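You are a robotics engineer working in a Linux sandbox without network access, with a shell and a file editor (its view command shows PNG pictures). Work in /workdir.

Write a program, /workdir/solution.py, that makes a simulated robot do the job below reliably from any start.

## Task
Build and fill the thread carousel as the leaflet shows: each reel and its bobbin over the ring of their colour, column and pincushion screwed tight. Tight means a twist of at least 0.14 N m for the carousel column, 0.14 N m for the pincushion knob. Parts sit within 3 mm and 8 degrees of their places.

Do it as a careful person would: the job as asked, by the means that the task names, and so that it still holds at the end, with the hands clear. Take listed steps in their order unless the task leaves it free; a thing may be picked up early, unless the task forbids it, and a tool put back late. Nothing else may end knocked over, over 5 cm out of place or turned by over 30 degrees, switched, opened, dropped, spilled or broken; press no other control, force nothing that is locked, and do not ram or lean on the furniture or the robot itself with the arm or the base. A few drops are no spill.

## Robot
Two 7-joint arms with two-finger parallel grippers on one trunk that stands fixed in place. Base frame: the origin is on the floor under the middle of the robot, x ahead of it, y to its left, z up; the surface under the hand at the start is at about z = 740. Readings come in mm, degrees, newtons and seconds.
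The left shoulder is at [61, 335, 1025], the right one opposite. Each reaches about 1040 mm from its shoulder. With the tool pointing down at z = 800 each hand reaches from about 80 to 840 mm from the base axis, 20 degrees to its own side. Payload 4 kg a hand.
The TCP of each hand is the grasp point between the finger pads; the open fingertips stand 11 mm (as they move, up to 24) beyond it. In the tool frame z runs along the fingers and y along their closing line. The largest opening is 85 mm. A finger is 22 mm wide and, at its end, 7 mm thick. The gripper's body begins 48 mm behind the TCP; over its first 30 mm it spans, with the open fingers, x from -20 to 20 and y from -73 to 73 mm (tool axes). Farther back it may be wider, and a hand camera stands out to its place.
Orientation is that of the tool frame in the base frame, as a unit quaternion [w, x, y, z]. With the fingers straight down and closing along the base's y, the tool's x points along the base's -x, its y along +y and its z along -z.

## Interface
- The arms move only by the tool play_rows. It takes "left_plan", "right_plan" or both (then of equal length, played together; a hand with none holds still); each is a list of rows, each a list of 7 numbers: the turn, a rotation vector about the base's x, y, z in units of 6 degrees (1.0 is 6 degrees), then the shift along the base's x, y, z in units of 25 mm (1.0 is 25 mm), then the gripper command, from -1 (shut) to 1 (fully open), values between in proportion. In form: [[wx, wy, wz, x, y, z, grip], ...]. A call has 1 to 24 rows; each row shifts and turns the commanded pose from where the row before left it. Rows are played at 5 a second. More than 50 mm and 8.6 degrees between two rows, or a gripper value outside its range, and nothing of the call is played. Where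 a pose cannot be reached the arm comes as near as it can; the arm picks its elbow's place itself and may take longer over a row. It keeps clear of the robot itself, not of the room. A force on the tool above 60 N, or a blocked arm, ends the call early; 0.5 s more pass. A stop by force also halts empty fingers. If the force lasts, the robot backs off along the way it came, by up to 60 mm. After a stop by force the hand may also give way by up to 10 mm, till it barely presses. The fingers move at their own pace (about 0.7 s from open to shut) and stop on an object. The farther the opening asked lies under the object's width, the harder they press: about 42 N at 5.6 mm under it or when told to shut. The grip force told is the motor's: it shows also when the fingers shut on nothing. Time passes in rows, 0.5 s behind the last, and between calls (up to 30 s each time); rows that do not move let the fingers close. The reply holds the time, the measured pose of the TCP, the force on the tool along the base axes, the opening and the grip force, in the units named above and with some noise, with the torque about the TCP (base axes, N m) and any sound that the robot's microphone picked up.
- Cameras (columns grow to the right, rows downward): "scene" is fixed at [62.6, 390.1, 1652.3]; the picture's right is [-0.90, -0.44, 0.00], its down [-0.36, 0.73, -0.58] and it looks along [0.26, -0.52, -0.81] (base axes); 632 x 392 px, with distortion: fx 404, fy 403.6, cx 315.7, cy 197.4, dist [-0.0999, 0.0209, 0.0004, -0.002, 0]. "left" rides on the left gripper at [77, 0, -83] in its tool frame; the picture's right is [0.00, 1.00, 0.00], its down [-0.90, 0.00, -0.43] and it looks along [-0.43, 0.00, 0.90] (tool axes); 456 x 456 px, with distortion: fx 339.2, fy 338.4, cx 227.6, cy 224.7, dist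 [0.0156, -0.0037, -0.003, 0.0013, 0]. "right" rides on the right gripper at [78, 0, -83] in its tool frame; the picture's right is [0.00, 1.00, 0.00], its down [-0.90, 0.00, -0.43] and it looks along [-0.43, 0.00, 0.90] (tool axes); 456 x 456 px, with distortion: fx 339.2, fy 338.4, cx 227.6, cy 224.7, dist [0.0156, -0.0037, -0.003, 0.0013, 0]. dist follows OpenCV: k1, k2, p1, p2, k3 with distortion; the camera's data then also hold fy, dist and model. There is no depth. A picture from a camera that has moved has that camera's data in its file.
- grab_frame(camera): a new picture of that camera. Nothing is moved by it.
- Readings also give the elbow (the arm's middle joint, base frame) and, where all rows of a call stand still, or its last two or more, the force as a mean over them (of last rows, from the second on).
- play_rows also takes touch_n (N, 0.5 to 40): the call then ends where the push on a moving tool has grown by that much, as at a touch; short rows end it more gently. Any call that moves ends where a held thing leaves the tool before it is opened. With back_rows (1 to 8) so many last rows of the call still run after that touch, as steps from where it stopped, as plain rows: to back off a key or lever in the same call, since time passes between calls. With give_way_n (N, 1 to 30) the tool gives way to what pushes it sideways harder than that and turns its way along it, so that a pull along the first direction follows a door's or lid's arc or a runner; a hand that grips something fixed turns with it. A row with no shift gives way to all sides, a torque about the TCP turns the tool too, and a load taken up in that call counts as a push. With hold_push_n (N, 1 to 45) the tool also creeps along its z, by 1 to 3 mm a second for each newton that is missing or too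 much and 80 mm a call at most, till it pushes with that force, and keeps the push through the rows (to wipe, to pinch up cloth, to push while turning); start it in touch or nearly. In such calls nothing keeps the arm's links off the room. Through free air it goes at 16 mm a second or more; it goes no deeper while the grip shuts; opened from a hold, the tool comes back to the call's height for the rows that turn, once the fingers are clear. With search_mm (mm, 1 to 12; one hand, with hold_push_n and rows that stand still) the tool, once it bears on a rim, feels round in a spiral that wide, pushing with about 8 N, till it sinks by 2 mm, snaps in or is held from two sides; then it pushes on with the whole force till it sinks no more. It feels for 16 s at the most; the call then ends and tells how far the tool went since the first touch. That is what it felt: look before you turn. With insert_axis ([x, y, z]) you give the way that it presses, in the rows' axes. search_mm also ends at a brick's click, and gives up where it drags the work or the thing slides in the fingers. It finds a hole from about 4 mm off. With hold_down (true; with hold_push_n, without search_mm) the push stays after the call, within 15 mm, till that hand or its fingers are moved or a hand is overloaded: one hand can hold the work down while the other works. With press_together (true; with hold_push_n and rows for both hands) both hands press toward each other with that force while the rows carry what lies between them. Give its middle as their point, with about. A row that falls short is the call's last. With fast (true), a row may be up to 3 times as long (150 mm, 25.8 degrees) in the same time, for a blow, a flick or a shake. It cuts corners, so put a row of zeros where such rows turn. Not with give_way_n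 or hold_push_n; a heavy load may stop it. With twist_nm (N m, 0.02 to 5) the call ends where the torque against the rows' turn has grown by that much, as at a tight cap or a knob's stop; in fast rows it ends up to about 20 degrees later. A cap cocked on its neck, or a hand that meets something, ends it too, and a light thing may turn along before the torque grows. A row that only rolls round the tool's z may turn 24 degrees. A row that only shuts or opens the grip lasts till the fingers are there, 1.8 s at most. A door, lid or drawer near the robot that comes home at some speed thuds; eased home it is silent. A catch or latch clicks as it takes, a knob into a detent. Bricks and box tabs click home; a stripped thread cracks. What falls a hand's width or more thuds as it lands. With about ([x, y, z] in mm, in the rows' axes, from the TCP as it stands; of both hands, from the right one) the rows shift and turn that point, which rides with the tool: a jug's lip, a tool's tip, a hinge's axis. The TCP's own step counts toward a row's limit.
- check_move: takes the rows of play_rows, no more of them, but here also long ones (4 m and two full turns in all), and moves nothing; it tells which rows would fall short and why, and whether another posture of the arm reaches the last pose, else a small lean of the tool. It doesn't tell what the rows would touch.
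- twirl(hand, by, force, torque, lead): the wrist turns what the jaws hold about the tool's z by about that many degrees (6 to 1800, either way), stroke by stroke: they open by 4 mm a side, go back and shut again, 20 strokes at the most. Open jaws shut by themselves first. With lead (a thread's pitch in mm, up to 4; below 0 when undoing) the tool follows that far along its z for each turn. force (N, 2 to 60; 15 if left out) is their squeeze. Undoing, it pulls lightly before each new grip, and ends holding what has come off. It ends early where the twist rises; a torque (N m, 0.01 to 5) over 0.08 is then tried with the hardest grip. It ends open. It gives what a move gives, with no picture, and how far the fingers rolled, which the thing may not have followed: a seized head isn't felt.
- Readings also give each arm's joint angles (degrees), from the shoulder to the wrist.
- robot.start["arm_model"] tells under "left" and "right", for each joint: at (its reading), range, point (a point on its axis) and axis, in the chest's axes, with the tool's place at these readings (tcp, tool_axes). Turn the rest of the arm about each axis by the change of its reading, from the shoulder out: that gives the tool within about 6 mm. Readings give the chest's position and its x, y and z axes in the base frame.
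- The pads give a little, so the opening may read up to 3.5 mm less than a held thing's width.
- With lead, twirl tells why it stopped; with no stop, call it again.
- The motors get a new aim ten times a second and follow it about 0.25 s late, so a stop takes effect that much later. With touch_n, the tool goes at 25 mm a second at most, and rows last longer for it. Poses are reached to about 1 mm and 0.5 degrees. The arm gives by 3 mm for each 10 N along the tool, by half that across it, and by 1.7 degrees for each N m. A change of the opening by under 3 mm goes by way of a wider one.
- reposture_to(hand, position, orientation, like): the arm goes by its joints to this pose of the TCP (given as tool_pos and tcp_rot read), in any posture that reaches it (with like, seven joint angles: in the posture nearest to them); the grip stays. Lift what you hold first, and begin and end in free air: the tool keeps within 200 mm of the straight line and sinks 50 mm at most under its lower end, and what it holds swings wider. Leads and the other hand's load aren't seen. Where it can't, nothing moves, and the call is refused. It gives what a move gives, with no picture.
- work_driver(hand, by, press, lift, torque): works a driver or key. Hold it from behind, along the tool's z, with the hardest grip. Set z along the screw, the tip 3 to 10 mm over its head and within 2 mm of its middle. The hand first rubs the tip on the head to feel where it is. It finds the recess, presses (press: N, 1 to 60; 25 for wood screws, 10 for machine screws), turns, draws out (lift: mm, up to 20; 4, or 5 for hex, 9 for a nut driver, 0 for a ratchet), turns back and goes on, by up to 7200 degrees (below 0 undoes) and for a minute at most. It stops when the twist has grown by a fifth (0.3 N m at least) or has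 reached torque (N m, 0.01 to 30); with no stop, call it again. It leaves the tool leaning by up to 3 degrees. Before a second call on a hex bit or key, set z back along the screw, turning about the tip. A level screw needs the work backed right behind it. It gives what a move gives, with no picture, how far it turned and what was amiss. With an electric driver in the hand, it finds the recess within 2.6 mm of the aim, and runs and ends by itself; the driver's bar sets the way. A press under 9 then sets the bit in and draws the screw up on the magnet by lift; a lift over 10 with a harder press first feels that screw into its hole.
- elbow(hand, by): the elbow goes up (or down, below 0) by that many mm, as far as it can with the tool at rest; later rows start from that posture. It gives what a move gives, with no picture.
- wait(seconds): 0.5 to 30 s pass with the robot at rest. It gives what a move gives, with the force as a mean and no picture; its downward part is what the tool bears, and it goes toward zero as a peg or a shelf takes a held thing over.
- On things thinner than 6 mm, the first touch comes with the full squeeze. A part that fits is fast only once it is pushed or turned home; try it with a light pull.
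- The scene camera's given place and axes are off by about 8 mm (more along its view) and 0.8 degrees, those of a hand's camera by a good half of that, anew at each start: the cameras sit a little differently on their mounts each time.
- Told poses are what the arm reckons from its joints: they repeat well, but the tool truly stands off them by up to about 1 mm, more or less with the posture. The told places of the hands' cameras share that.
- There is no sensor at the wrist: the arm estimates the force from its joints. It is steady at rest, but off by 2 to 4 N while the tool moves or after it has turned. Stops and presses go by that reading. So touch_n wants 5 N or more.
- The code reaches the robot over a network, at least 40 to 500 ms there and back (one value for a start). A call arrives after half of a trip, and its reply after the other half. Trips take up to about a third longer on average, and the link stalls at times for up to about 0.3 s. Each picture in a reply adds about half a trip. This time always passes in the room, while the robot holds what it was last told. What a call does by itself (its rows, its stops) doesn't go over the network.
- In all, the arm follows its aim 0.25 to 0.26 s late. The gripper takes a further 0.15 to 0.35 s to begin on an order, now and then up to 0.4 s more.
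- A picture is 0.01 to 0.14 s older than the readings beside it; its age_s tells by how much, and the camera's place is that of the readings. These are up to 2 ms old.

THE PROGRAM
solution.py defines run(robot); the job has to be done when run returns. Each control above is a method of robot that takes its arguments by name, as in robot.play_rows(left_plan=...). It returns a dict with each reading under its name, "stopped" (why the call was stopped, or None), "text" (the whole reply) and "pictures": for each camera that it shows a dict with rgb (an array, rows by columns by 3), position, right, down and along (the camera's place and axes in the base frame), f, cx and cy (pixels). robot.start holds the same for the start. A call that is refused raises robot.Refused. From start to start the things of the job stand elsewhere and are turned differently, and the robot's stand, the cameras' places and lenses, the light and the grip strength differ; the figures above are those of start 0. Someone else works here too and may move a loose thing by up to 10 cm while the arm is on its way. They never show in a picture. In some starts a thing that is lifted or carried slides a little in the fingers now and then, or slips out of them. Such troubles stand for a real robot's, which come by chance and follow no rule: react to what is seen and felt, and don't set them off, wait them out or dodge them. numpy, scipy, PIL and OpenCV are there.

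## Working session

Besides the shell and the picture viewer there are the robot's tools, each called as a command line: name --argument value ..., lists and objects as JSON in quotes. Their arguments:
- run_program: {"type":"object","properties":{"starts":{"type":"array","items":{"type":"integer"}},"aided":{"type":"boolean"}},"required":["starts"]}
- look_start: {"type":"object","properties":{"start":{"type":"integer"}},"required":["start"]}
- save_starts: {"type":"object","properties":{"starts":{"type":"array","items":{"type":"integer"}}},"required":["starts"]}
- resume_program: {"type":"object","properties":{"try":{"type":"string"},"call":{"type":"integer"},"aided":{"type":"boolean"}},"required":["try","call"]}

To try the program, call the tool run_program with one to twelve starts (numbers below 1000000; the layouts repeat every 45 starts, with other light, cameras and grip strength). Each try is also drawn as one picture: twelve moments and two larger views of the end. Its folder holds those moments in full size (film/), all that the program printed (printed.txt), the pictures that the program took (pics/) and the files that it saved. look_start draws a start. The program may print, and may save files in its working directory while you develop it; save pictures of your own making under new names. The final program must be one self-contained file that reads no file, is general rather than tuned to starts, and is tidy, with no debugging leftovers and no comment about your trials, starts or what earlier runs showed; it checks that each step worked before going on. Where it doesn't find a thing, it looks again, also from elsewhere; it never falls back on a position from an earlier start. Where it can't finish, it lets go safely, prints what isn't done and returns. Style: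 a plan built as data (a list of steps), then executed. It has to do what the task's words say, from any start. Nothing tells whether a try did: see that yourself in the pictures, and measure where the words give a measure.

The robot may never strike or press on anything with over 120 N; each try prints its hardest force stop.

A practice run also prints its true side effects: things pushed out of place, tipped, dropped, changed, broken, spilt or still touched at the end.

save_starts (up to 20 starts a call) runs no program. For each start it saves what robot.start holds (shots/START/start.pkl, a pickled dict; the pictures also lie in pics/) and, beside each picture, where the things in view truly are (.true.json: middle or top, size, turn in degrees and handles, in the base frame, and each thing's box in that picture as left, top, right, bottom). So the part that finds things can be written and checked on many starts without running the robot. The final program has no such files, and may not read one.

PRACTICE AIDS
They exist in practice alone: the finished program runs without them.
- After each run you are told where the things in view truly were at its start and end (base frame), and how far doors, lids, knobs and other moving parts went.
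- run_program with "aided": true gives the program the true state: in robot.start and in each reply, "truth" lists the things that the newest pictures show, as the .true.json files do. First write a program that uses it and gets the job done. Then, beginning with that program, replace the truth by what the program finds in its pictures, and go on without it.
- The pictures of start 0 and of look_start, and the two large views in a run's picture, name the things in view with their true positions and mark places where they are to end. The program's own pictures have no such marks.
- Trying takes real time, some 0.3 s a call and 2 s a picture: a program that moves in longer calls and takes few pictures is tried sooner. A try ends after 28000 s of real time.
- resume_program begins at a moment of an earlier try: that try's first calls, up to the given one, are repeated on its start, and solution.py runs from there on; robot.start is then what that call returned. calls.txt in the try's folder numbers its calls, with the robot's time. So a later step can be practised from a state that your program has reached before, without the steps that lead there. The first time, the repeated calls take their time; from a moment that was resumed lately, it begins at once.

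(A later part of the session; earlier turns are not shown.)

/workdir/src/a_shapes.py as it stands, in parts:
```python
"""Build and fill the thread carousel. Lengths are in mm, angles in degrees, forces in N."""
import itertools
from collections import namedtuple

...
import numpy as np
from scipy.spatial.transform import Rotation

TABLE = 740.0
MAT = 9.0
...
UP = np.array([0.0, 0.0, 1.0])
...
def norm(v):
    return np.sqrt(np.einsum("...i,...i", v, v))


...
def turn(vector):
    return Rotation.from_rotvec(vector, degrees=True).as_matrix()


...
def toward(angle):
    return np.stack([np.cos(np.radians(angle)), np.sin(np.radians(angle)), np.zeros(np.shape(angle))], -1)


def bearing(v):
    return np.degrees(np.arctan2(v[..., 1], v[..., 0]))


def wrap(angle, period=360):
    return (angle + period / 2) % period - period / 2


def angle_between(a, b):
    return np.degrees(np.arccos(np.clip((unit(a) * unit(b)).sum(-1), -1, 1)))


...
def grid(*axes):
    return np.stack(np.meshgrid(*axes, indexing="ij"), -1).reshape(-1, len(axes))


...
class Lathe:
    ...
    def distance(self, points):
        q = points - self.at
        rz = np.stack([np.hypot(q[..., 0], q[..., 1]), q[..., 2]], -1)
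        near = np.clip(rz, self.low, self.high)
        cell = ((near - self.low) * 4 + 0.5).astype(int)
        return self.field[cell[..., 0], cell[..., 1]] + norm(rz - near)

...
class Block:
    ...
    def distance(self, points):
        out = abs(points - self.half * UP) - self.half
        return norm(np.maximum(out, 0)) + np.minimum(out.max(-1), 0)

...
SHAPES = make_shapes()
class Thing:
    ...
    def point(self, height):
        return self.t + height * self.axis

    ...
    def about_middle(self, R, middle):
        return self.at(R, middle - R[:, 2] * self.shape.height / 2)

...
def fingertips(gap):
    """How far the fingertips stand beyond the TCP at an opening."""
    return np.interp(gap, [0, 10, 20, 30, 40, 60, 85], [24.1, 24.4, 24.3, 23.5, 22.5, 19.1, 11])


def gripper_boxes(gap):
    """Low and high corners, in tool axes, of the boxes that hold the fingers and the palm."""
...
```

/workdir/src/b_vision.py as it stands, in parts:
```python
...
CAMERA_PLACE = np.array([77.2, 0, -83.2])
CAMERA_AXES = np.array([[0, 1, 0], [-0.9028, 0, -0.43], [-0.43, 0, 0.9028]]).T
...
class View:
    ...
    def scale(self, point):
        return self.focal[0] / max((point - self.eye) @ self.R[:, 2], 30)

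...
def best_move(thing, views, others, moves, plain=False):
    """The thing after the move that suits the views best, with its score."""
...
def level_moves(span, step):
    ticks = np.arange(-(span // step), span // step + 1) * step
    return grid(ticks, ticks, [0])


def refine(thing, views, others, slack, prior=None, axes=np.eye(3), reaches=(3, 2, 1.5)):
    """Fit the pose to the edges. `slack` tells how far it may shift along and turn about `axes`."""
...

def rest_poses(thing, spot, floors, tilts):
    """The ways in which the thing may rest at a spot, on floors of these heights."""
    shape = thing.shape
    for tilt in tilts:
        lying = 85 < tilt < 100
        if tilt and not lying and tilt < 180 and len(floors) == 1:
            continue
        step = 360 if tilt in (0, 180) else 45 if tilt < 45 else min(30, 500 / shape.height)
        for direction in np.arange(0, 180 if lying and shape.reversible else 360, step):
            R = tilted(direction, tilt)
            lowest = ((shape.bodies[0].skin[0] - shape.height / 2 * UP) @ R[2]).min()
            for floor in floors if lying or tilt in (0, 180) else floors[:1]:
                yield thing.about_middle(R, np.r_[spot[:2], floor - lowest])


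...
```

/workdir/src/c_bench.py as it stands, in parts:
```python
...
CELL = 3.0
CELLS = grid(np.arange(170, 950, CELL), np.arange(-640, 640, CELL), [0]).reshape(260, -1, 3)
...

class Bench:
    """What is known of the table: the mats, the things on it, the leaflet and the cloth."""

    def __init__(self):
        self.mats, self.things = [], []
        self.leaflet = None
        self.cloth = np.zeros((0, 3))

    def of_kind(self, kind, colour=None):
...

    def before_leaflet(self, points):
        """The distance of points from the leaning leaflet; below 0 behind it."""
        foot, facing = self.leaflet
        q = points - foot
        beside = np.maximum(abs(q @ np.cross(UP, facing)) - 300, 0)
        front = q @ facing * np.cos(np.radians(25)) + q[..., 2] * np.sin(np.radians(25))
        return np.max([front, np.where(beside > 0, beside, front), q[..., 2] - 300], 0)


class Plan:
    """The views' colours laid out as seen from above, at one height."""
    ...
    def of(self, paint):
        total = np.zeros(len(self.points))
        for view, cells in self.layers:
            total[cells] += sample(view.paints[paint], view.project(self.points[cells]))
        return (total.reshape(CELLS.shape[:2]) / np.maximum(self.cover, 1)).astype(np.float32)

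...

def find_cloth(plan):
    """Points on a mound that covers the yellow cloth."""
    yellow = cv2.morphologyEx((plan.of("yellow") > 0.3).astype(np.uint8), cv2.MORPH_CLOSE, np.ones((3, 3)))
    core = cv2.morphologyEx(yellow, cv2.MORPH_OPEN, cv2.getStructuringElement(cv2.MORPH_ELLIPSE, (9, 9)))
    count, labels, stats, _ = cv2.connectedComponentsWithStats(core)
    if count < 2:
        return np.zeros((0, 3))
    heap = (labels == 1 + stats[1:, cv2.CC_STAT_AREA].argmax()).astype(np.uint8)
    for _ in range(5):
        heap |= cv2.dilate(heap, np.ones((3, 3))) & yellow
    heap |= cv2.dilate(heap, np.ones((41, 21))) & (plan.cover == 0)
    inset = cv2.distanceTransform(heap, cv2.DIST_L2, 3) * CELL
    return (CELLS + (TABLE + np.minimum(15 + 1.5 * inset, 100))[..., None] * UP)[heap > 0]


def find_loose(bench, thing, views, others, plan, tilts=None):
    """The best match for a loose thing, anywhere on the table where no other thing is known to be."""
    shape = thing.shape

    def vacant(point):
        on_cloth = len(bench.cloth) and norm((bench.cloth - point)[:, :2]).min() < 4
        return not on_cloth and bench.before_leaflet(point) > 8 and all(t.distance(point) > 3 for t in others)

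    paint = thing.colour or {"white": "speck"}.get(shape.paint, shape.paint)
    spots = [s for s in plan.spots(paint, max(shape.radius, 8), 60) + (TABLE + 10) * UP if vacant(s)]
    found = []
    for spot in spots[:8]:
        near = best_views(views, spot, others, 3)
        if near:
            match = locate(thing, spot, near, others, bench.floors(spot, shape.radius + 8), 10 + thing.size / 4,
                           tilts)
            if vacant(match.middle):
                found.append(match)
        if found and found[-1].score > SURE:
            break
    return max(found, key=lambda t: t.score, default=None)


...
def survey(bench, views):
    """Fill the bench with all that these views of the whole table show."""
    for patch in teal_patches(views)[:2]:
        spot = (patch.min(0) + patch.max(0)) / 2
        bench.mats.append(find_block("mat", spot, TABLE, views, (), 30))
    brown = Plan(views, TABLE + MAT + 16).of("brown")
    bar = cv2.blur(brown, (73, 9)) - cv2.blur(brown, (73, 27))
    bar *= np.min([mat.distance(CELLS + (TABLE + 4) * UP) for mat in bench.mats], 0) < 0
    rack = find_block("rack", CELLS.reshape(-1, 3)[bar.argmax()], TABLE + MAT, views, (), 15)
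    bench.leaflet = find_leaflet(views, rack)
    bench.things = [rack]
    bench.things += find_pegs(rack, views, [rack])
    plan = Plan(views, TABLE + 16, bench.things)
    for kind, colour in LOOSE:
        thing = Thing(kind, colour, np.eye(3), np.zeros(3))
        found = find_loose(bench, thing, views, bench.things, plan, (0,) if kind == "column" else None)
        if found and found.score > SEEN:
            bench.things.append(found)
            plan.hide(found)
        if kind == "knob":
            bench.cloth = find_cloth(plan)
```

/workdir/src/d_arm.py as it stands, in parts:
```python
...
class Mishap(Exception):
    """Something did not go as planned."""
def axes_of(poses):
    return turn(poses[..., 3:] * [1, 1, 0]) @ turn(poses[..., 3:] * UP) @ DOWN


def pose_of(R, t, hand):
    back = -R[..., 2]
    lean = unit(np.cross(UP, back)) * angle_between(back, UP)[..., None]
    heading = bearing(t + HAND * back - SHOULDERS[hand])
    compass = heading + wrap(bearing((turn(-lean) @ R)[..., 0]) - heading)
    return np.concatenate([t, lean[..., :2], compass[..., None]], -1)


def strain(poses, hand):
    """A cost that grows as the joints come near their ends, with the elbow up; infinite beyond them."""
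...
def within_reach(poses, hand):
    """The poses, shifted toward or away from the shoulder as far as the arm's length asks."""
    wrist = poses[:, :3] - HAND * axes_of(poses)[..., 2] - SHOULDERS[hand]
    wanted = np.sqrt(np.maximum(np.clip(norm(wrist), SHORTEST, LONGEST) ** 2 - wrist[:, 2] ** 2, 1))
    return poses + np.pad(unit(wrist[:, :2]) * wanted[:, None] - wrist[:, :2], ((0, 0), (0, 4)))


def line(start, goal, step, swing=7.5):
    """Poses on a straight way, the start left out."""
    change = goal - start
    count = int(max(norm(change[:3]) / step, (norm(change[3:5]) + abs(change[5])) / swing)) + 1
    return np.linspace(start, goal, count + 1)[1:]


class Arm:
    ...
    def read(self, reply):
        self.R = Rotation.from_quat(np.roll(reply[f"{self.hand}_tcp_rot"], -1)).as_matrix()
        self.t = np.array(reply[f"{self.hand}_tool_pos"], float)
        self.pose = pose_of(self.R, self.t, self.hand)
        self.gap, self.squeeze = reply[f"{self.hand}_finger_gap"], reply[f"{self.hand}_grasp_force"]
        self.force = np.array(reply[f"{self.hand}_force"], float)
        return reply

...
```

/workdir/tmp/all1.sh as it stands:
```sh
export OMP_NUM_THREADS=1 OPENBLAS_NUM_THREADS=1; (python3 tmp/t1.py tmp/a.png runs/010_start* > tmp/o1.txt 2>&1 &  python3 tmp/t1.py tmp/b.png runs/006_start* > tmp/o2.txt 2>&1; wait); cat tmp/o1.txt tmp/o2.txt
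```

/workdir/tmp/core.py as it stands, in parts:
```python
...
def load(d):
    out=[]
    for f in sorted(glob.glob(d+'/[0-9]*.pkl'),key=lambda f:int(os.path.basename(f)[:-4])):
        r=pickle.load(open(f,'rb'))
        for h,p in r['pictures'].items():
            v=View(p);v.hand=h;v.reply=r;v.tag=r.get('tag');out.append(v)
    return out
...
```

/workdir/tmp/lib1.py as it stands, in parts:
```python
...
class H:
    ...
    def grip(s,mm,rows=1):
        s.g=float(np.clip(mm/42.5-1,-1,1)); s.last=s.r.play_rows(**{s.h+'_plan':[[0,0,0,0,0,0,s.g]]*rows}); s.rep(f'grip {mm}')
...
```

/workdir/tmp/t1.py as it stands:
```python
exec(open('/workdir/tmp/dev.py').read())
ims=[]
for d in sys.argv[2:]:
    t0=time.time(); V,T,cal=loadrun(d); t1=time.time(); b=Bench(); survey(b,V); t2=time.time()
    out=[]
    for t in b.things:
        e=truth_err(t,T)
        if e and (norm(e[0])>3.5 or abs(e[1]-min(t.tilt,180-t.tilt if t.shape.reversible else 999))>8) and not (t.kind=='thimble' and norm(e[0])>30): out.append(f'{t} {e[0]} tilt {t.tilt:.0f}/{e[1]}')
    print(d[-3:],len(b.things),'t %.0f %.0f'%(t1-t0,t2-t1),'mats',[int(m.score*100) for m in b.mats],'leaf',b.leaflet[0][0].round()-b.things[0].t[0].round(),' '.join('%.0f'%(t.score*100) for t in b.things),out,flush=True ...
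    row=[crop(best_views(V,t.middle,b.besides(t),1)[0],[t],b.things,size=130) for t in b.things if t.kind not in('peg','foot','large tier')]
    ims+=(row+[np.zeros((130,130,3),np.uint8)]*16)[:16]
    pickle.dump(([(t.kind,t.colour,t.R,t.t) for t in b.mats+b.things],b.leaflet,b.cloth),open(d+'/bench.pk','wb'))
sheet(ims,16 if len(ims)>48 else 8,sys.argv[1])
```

```bash
cd /workdir; python3 - <<'E'
p='src/a_shapes.py'; s=open(p).read()
s=s.replace('import itertools\n','import functools\nimport itertools\n')
open(p,'w').write(s)
p='src/c_bench.py'; s=open(p).read()
a=s.index('class Bench:'); b=s.index('    def before_leaflet')
s=s[:a]+'''def cell_of(points):
    index = np.clip((points[..., :2] - CELLS[0, 0, :2]) / CELL + 0.5, 0, np.subtract(CELLS.shape[:2], 1)).astype(int)
    return index[..., 0], index[..., 1]


class Bench:
    """What is known of the table: the mats, the things on it, the leaflet, and where others' things lie."""

    def __init__(self):
        self.mats, self.things = [], []
        self.leaflet = None
        self.foreign = np.zeros(CELLS.shape[:2], bool)
        self.mounds = np.zeros(CELLS.shape[:2])

    def of_kind(self, kind, colour=None):
        return [t for t in self.things if t.kind == kind and colour in (None, t.colour)]

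    def besides(self, *things):
        return [t for t in self.things if t not in things]

    def floors(self, spot, reach):
        """The heights that the ground may have within reach of a spot."""
        ring = np.r_[spot[:2], TABLE + MAT / 2] + reach * toward(np.arange(0, 360, 30))
        on_mat = np.min([mat.distance(ring) for mat in self.mats], 0) < 0
        return [TABLE] * (not on_mat.all()) + [TABLE + MAT] * bool(on_mat.any())

    def mark_foreign(self, area, margin, height):
        """Keep out of an area, and above a mound that rises from `margin` outside its rim."""
        inset = CELL * (cv2.distanceTransform(area, cv2.DIST_L2, 3) - cv2.distanceTransform(1 - area, cv2.DIST_L2, 3))
        self.foreign |= area > 0
        self.mounds = np.maximum(self.mounds, TABLE + np.minimum(1.5 * (inset + margin), height))

'''+s[b:]
a=s.index('def find_cloth'); b=s.index('def find_loose')
s=s[:a]+'''def find_cloth(plan):
    """The area that the yellow cloth covers."""
    yellow = cv2.morphologyEx((plan.of("yellow") > 0.3).astype(np.uint8), cv2.MORPH_CLOSE, np.ones((3, 3)))
    core = cv2.morphologyEx(yellow, cv2.MORPH_OPEN, cv2.getStructuringElement(cv2.MORPH_ELLIPSE, (9, 9)))
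    count, labels, stats, _ = cv2.connectedComponentsWithStats(core)
    if count < 2:
        return core
    heap = (labels == 1 + stats[1:, cv2.CC_STAT_AREA].argmax()).astype(np.uint8)
    for _ in range(5):
        heap |= cv2.dilate(heap, np.ones((3, 3))) & yellow
    return heap | cv2.dilate(heap, np.ones((41, 21))) & (plan.cover == 0)


def find_next_table(plan, rack):
    """The area from where, beyond the rack, the ground turns to wood."""
    share = plan.of("wood").sum(0) / ((plan.cover > 0).sum(0) + 20)
    edge = CELLS[0, (share > 0.4) & (CELLS[0, :, 1] < rack.t[1]), 1].max(initial=-np.inf)
    return (CELLS[..., 1] <= edge).astype(np.uint8)


'''+s[b:]
s=s.replace('''        on_cloth = len(bench.cloth) and norm((bench.cloth - point)[:, :2]).min() < 4
        return not on_cloth and bench.before_leaflet(point) > 8 and all(t.distance(point) > 3 for t in others)
''','''        return (not bench.foreign[cell_of(point)] and bench.before_leaflet(point) > 8
                and all(t.distance(point) > 3 for t in others))
''')
s=s.replace('''    plan = Plan(views, TABLE + 16, bench.things)
''','''    plan = Plan(views, TABLE + 16, bench.things)
    bench.mark_foreign(find_next_table(plan, rack), -40, 130)
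''')
s=s.replace('bench.cloth = find_cloth(plan)','bench.mark_foreign(find_cloth(plan), 10, 100)')
open(p,'w').write(s)
p='src/b_vision.py'; s=open(p).read()
s=s.replace('''def rest_poses(''','''def track(thing, views, others, span, slack):
    """The pose of a thing that is known but for a small shift on the level."""
    pixel = 1 / max(view.scale(thing.middle) for view in views)
    return refine(best_move(thing, views, others, level_moves(span, max(pixel, span / 12))), views, others, slack)


def rest_poses(''')
open(p,'w').write(s)
p='tmp/t1.py'; s=open(p).read()
s=s.replace("b.leaflet,b.cloth)","b.leaflet,b.foreign,b.mounds)").replace("'leaf',","'next',CELLS[0,b.foreign[0],1].max(initial=-999)-b.things[0].t[1].round(),'leaf',")
open(p,'w').write(s)
E
cat > src/e_planner.py <<'E'


# ---------------------------------------------------------------- ways to hold things and to get about

PLAY = 8.0  # by how much the fingers open beyond a thing's width
SPINS = np.arange(0, 360, 15.0)
LEANS = (0, 7, 14, 22, 30, 40, 50, 58, 66, 74, 90, 115, 125, 180)
BODY = np.array([[(30, -13, -114), (98, 13, -90)], [(62, -13, -90), (98, 13, -83)],
                 [(-56, -25, -118), (-31, 25, -82)], [(35, -45, -165), (80, 45, -135)]])
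Hold = namedtuple("Hold", "cost lean R t")  # the tool's pose in the frame of the thing that it holds
Grasp = namedtuple("Grasp", "cost pose thing")
Transfer = namedtuple("Transfer", "cost arm pick place")


@functools.lru_cache(None)
def hand_points(gap):
    """Points on the hand and the wrist, in tool axes, and the room that each wants to spare."""
    sets = []
    for (low, high), spare in zip([*gripper_boxes(gap), *BODY], [0, 0, 1, 1, 3] * 2 + [3] + [4] * len(BODY)):
        points = grid(*(np.linspace(a, b, int((b - a) / (5 + 2.5 * spare)) + 2) for a, b in zip(low, high)))
        sets.append((points[((points == low) | (points == high)).any(1)], spare))
    angle, back = grid(np.arange(0, 360, 30), np.arange(100, 370, 18)).T
    sets.append((np.where(back < 250, 38, 46)[:, None] * toward(angle) - back[:, None] * UP, 6))
    return np.vstack([p for p, _ in sets]), np.concatenate([np.full(len(p), spare) for p, spare in sets])


class Space:
    """The room among the things on the bench. Those in `under` may be grazed, like the table."""

    def __init__(self, bench, things, under=()):
        self.bench, self.under = bench, [*bench.mats, *under]
        self.things = [t for t in things if t not in under]
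        self.middles = np.array([t.middle for t in self.things])
        self.reaches = np.array([t.size + 25 for t in self.things])

    def above_ground(self, points):
        return min(points[:, 2].min() - TABLE, *(t.distance(points).min() for t in self.under))

    def room(self, points, spare):
        over_mounds = (points[:, 2] - self.bench.mounds[cell_of(points)]) / 1.8
        least = (np.minimum(self.bench.before_leaflet(points) - 5, over_mounds) - spare).min()
        near = cdist(self.middles, points) < self.reaches[:, None]
        for i in np.flatnonzero(near.any(1)):
            least = min(least, (self.things[i].distance(points[near[i]]) - spare[near[i]]).min())
        return least

    def clear(self, poses, cloud, margin):
        placed = (cloud[0] @ R.T + pose[:3] for R, pose in zip(axes_of(poses), poses))
        return all(self.room(points, cloud[1]) > margin and self.above_ground(points) > margin for points in placed)

    def crowding(self, pose, thing):
        """A cost for how close the hand comes to other things as it sinks onto this one."""
        width = thing.shape.grip[0]
        points, spare = hand_points(width + PLAY)
        points = (points + (fingertips(width) - fingertips(width + PLAY)) * UP) @ axes_of(pose).T + pose[:3]
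        if self.above_ground(points) < 0.5 or thing.distance(points).min() < 0.5:
            return np.inf
        room = min(self.room(points + rise * UP, spare) for rise in (0, 22, 45))
        return np.inf if room < -3 else max(8 - room, 0) ** 2 / 12 + 4 * max(1.5 - room, 0)


def space_round(bench, thing, without):
    others = bench.besides(without)
    beneath = thing.t + 0.7 * thing.shape.radius * toward(SPINS) - 1.5 * UP
    return Space(bench, others, [t for t in others if thing.tilt < 5 and t.distance(beneath).min() < 0])


@functools.lru_cache(None)
def holds(kind):
    """The ways for the pads to lie along a thing's axis, the surest first."""
    shape = SHAPES[kind]
    width, low, high = shape.grip
    tip, stretch, found = fingertips(width), np.linspace(low, high, 60)[:, None] * UP, []
    heights = np.linspace(low + 3.7, high - 0.7, int(np.clip((high - low) / 3, 1, 7)))
    for lean in sorted({sign * lean for lean in LEANS for sign in (1, -1)} - {-180}):
        R = turn([0, lean, 0]) @ DOWN
        insets = (2.7,) if abs(wrap(lean, 180)) < 35 else (2.7, 7, 12)
        for height, inset, aside in itertools.product(heights, insets, (0, -4, 4, -7.5, 7.5)):
            t = height * UP - R @ (aside, 0, tip - inset)
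            x, _, z = ((stretch - t) @ R).T
            touched = (abs(x) < 10) & (z < tip) & (z > tip - 32)
            share = touched.mean() * (high - low) / min(high - low, 24)
            if share > 0.2 and shape.bodies[0].distance(hand_points(width + 6)[0] @ R.T + t).min() > 0.5:
                cost = 6 * max(1 - share, 0) ** 2 + (x[touched].mean() / 7) ** 2 + min(abs(lean) / 18, 3) ** 2
                found.append(Hold(cost + 0.01 * (high - height), abs(lean), R, t))
    return sorted(found, key=lambda hold: hold.cost)


def shunned(arm, poses):
    """A cost for poses like those that the arm could not take."""
    return sum(15 * ((norm(poses[:, :3] - pose[:3]) < 90) & (norm(poses[:, 3:] - pose[3:]) < 20))
               for pose in arm.refused)


def best_grasp(arm, choices, hold, spins, rise, bound):
    """The cheapest pose with this hold on one of the choices, each a thing with the space round it."""
    best = Grasp(bound, None, None)
    for thing, space in choices:
        frames = thing.R @ turn(spins[:, None] * UP)
        R, t = frames @ hold.R, thing.t + frames @ hold.t
        tips = t + R[..., 2] * fingertips(thing.shape.grip[0])
        low = tips[:, 2] - abs(R[:, 2, :2]) @ (11, thing.shape.grip[0] / 2 + 10)
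        possible = (R[:, 2, 2] < -0.26) & (low > TABLE)
        if not possible.any():
            continue
        poses = pose_of(R[possible], t[possible], arm.hand)
        costs = np.maximum(strain(poses, arm.hand), strain(poses + rise * RISE, arm.hand)) + shunned(arm, poses)
        costs += (norm(poses[:, 3:5]) / 40) ** 2 + np.minimum(norm(poses[:, 3:] - arm.pose[3:]), 60) / 150
        for cost, pose in sorted(zip(costs, poses), key=lambda option: option[0]):
            if cost >= best.cost:
                break
            best = min(best, Grasp(cost + space.crowding(pose, thing), pose, thing), key=lambda g: g.cost)
    return best


def best_transfer(bench, arms, thing, goals, rise, max_lean, keep_spin=False, in_place_of=None):
    """The cheapest way to take a thing and bring it to one of the goals. `arms` maps each arm to a cost."""
    ends = [thing, thing.about_middle(thing.R @ DOWN, thing.middle)] if thing.shape.reversible else [thing]
    sources = [(end, space_round(bench, end, in_place_of or thing)) for end in ends]
    targets = [(goal, space_round(bench, goal, in_place_of or thing)) for goal in goals]
    level = bearing(np.cross(UP, thing.axis) @ thing.R if thing.tilt > 4 else thing.R[0])
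    steps = int(thing.shape.period // 15) if keep_spin else 1
    best = Transfer(60, None, None, None)
    for hold, arm, first in itertools.product(holds(thing.kind), arms, range(steps)):
        left = best.cost - hold.cost - arms[arm]
        if left > 0 and hold.lean <= max_lean:
            spins = SPINS[first::steps] + level
            picks = [best_grasp(arm, [source], hold, sign * spins, 50, left) for source, sign in zip(sources, (1, -1))]
            pick = min(picks, key=lambda grasp: grasp.cost)
            if pick.thing:
                place = best_grasp(arm, targets, hold, spins if keep_spin else SPINS, rise, left - pick.cost)
                if place.thing:
                    best = Transfer(hold.cost + arms[arm] + pick.cost + place.cost, arm, pick, place)
    return best if best.arm else None


def free_spots(bench, thing):
    """Places on flat ground, on and between the mats, with the most room round them."""
    corners = np.vstack([mat.t + grid([-110, 110], [-90, 90], [0]) @ mat.R.T for mat in bench.mats])
    spots = grid(*(np.arange(a, b, 20) for a, b in zip(corners.min(0)[:2], corners.max(0)[:2])), [TABLE + 15])
    spots = spots[[len(bench.floors(spot, thing.size + 20)) == 1 for spot in spots]]
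    room = np.min([t.distance(spots) for t in bench.besides(thing)] + [TABLE - bench.mounds[cell_of(spots)]], 0)
    worth = np.where(room > thing.size + 25, np.minimum(room, 130) - 0.15 * norm(spots - (430, 0, TABLE)), -np.inf)
    chosen = []
    while len(chosen) < 7 and worth.max() > -np.inf:
        chosen.append(spots[worth.argmax()])
        worth[norm(spots - chosen[-1]) < 80] = -np.inf
    return [np.r_[spot[:2], bench.floors(spot, 1)[0]] for spot in chosen]


def viewpoint(space, arm, point, compass, distance):
    """A pose that aims the camera at a point, from about that side and that distance."""
    way = bearing(point - SHOULDERS[arm.hand])
    lean, heading, extra = grid([0, 12, 25, 38, -12, -25], SPINS + compass, [0, 35, 70]).T
    R = turn(-lean[:, None] * toward(way + 90)) @ turn(heading[:, None] * UP) @ DOWN
    eyes = point - (R @ CAMERA_AXES[:, 2]) * (distance + extra)[:, None]
    poses = pose_of(R, eyes - R @ CAMERA_PLACE, arm.hand)
    costs = strain(poses, arm.hand) + shunned(arm, poses) + abs(wrap(heading - compass)) / 25 + abs(lean) / 15
    costs += extra / 30 + 10 * (angle_between(eyes - point, UP) > 45)
    for i in np.argsort(costs)[:np.isfinite(costs).sum()]:
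        if space.clear(poses[i:i + 1], hand_points(WIDE), 15):
            return poses[i]
    raise Mishap(f"the {arm.hand} camera cannot be brought over {point[:2].round()}")


def route(space, arm, goal):
    """The lowest way to a pose that has room to spare: straight there, or else up, across and down."""
    points, spare = hand_points(round(arm.opening))
    if arm.load:
        skin = np.vstack([body.skin[0] for body in arm.load.shape.bodies]) @ arm.load.R.T + arm.load.t
        points, spare = np.vstack([points, skin]), np.r_[spare, np.zeros(len(skin))]
    start, step = arm.pose, 30 if arm.load else 42
    heights = np.arange(max(start[2], goal[2]), 1100, 15)
    for over, onto in [(start, goal)] + [(np.r_[start[:2], z, start[3:]], np.r_[goal[:2], z, goal[3:]])
                                         for z in heights]:
        if space.clear(within_reach(np.vstack([over, line(over, onto, 15)]), arm.hand), (points, spare), 14):
            legs = [line(a, b, step) for a, b in ((start, over), (over, onto), (onto, goal)) if norm(a - b) > 0.01]
            return np.vstack([within_reach(np.vstack([start, *legs]), arm.hand)[1:-1], goal])
    arm.refused.append(goal)
    raise Mishap(f"there is no clear way for the {arm.hand} hand")
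E
sed -i 's/^from scipy.spatial.transform import Rotation/from scipy.spatial.distance import cdist\nfrom scipy.spatial.transform import Rotation/' src/a_shapes.py
sh tmp/all1.sh | cut -c1-330
```

```text
141 22 t 2 15 mats [92, 68] next -277.0 leaf 150.0 99 107 104 108 108 103 116 116 83 107 107 107 118 108 78 94 77 99 129 103 115 90 []
142 22 t 2 14 mats [97, 75] next -283.0 leaf 147.0 94 118 112 110 109 97 112 110 92 95 99 110 108 107 85 67 95 98 134 109 94 93 ['yellow bobbin [-2.6  1.8 -0.3] tilt 82/90']
144 22 t 2 17 mats [108, 87] next -284.0 leaf 122.0 103 95 108 110 109 112 118 113 85 94 113 117 97 108 64 82 102 101 121 110 106 97 []
147 22 t 2 14 mats [103, 76] next -275.0 leaf 132.0 102 106 108 115 116 105 120 115 93 105 105 100 121 108 52 92 90 91 127 102 96 110 ['green bobbin [ 2.4 -0.3  4.7] tilt 0/90']
149 22 t 2 14 mats [107, 80] next -280.0 leaf 142.0 107 112 110 109 100 110 117 117 85 94 105 115 94 113 81 86 78 101 131 112 96 89 []
152 22 t 2 17 mats [100, 89] next -274.0 leaf 117.0 103 100 95 97 112 114 118 110 92 105 105 105 101 112 90 82 82 104 99 100 88 82 []
163 22 t 2 14 mats [107, 81] next -278.0 leaf 102.0 103 111 104 109 109 108 119 112 95 99 109 116 108 107 76 89 94 94 132 106 98 96 []
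166 22 t 2 14 mats [92, 84] next -293.0 leaf 137.0 97 105 104 107 107 103 119 108 76 97 107 111 109 115 81 85 100 79 124 101 112 94 []
169 22 t 2 15 mats [95, 76] next -279.0 leaf 164.0 101 112 106 108 113 99 117 115 80 111 108 108 112 108 81 75 100 87 128 117 118 103 []
170 22 t 1 13 mats [100, 67] next -277.0 leaf 141.0 98 109 107 110 112 101 114 115 76 102 106 108 104 110 89 95 95 95 119 97 110 102 []
172 22 t 2 20 mats [103, 70] next -276.0 leaf 160.0 102 98 101 106 99 104 118 115 87 95 105 117 76 113 79 97 94 84 127 111 118 109 []
175 22 t 2 15 mats [106, 79] next -277.0 leaf 130.0 107 103 99 96 102 110 108 103 90 100 103 108 91 103 88 95 97 96 124 107 108 80 []
Traceback (most recent call last):
  File "/workdir/tmp/t1.py", line 4, in <module>
    t0=time.time(); V,T,cal=loadrun(d); t1=time.time(); b=Bench(); survey(b,V); t2=time.time()
                            ~~~~~~~^^^
  File "<string>", line 9, in loadrun
KeyError: 'last'
```

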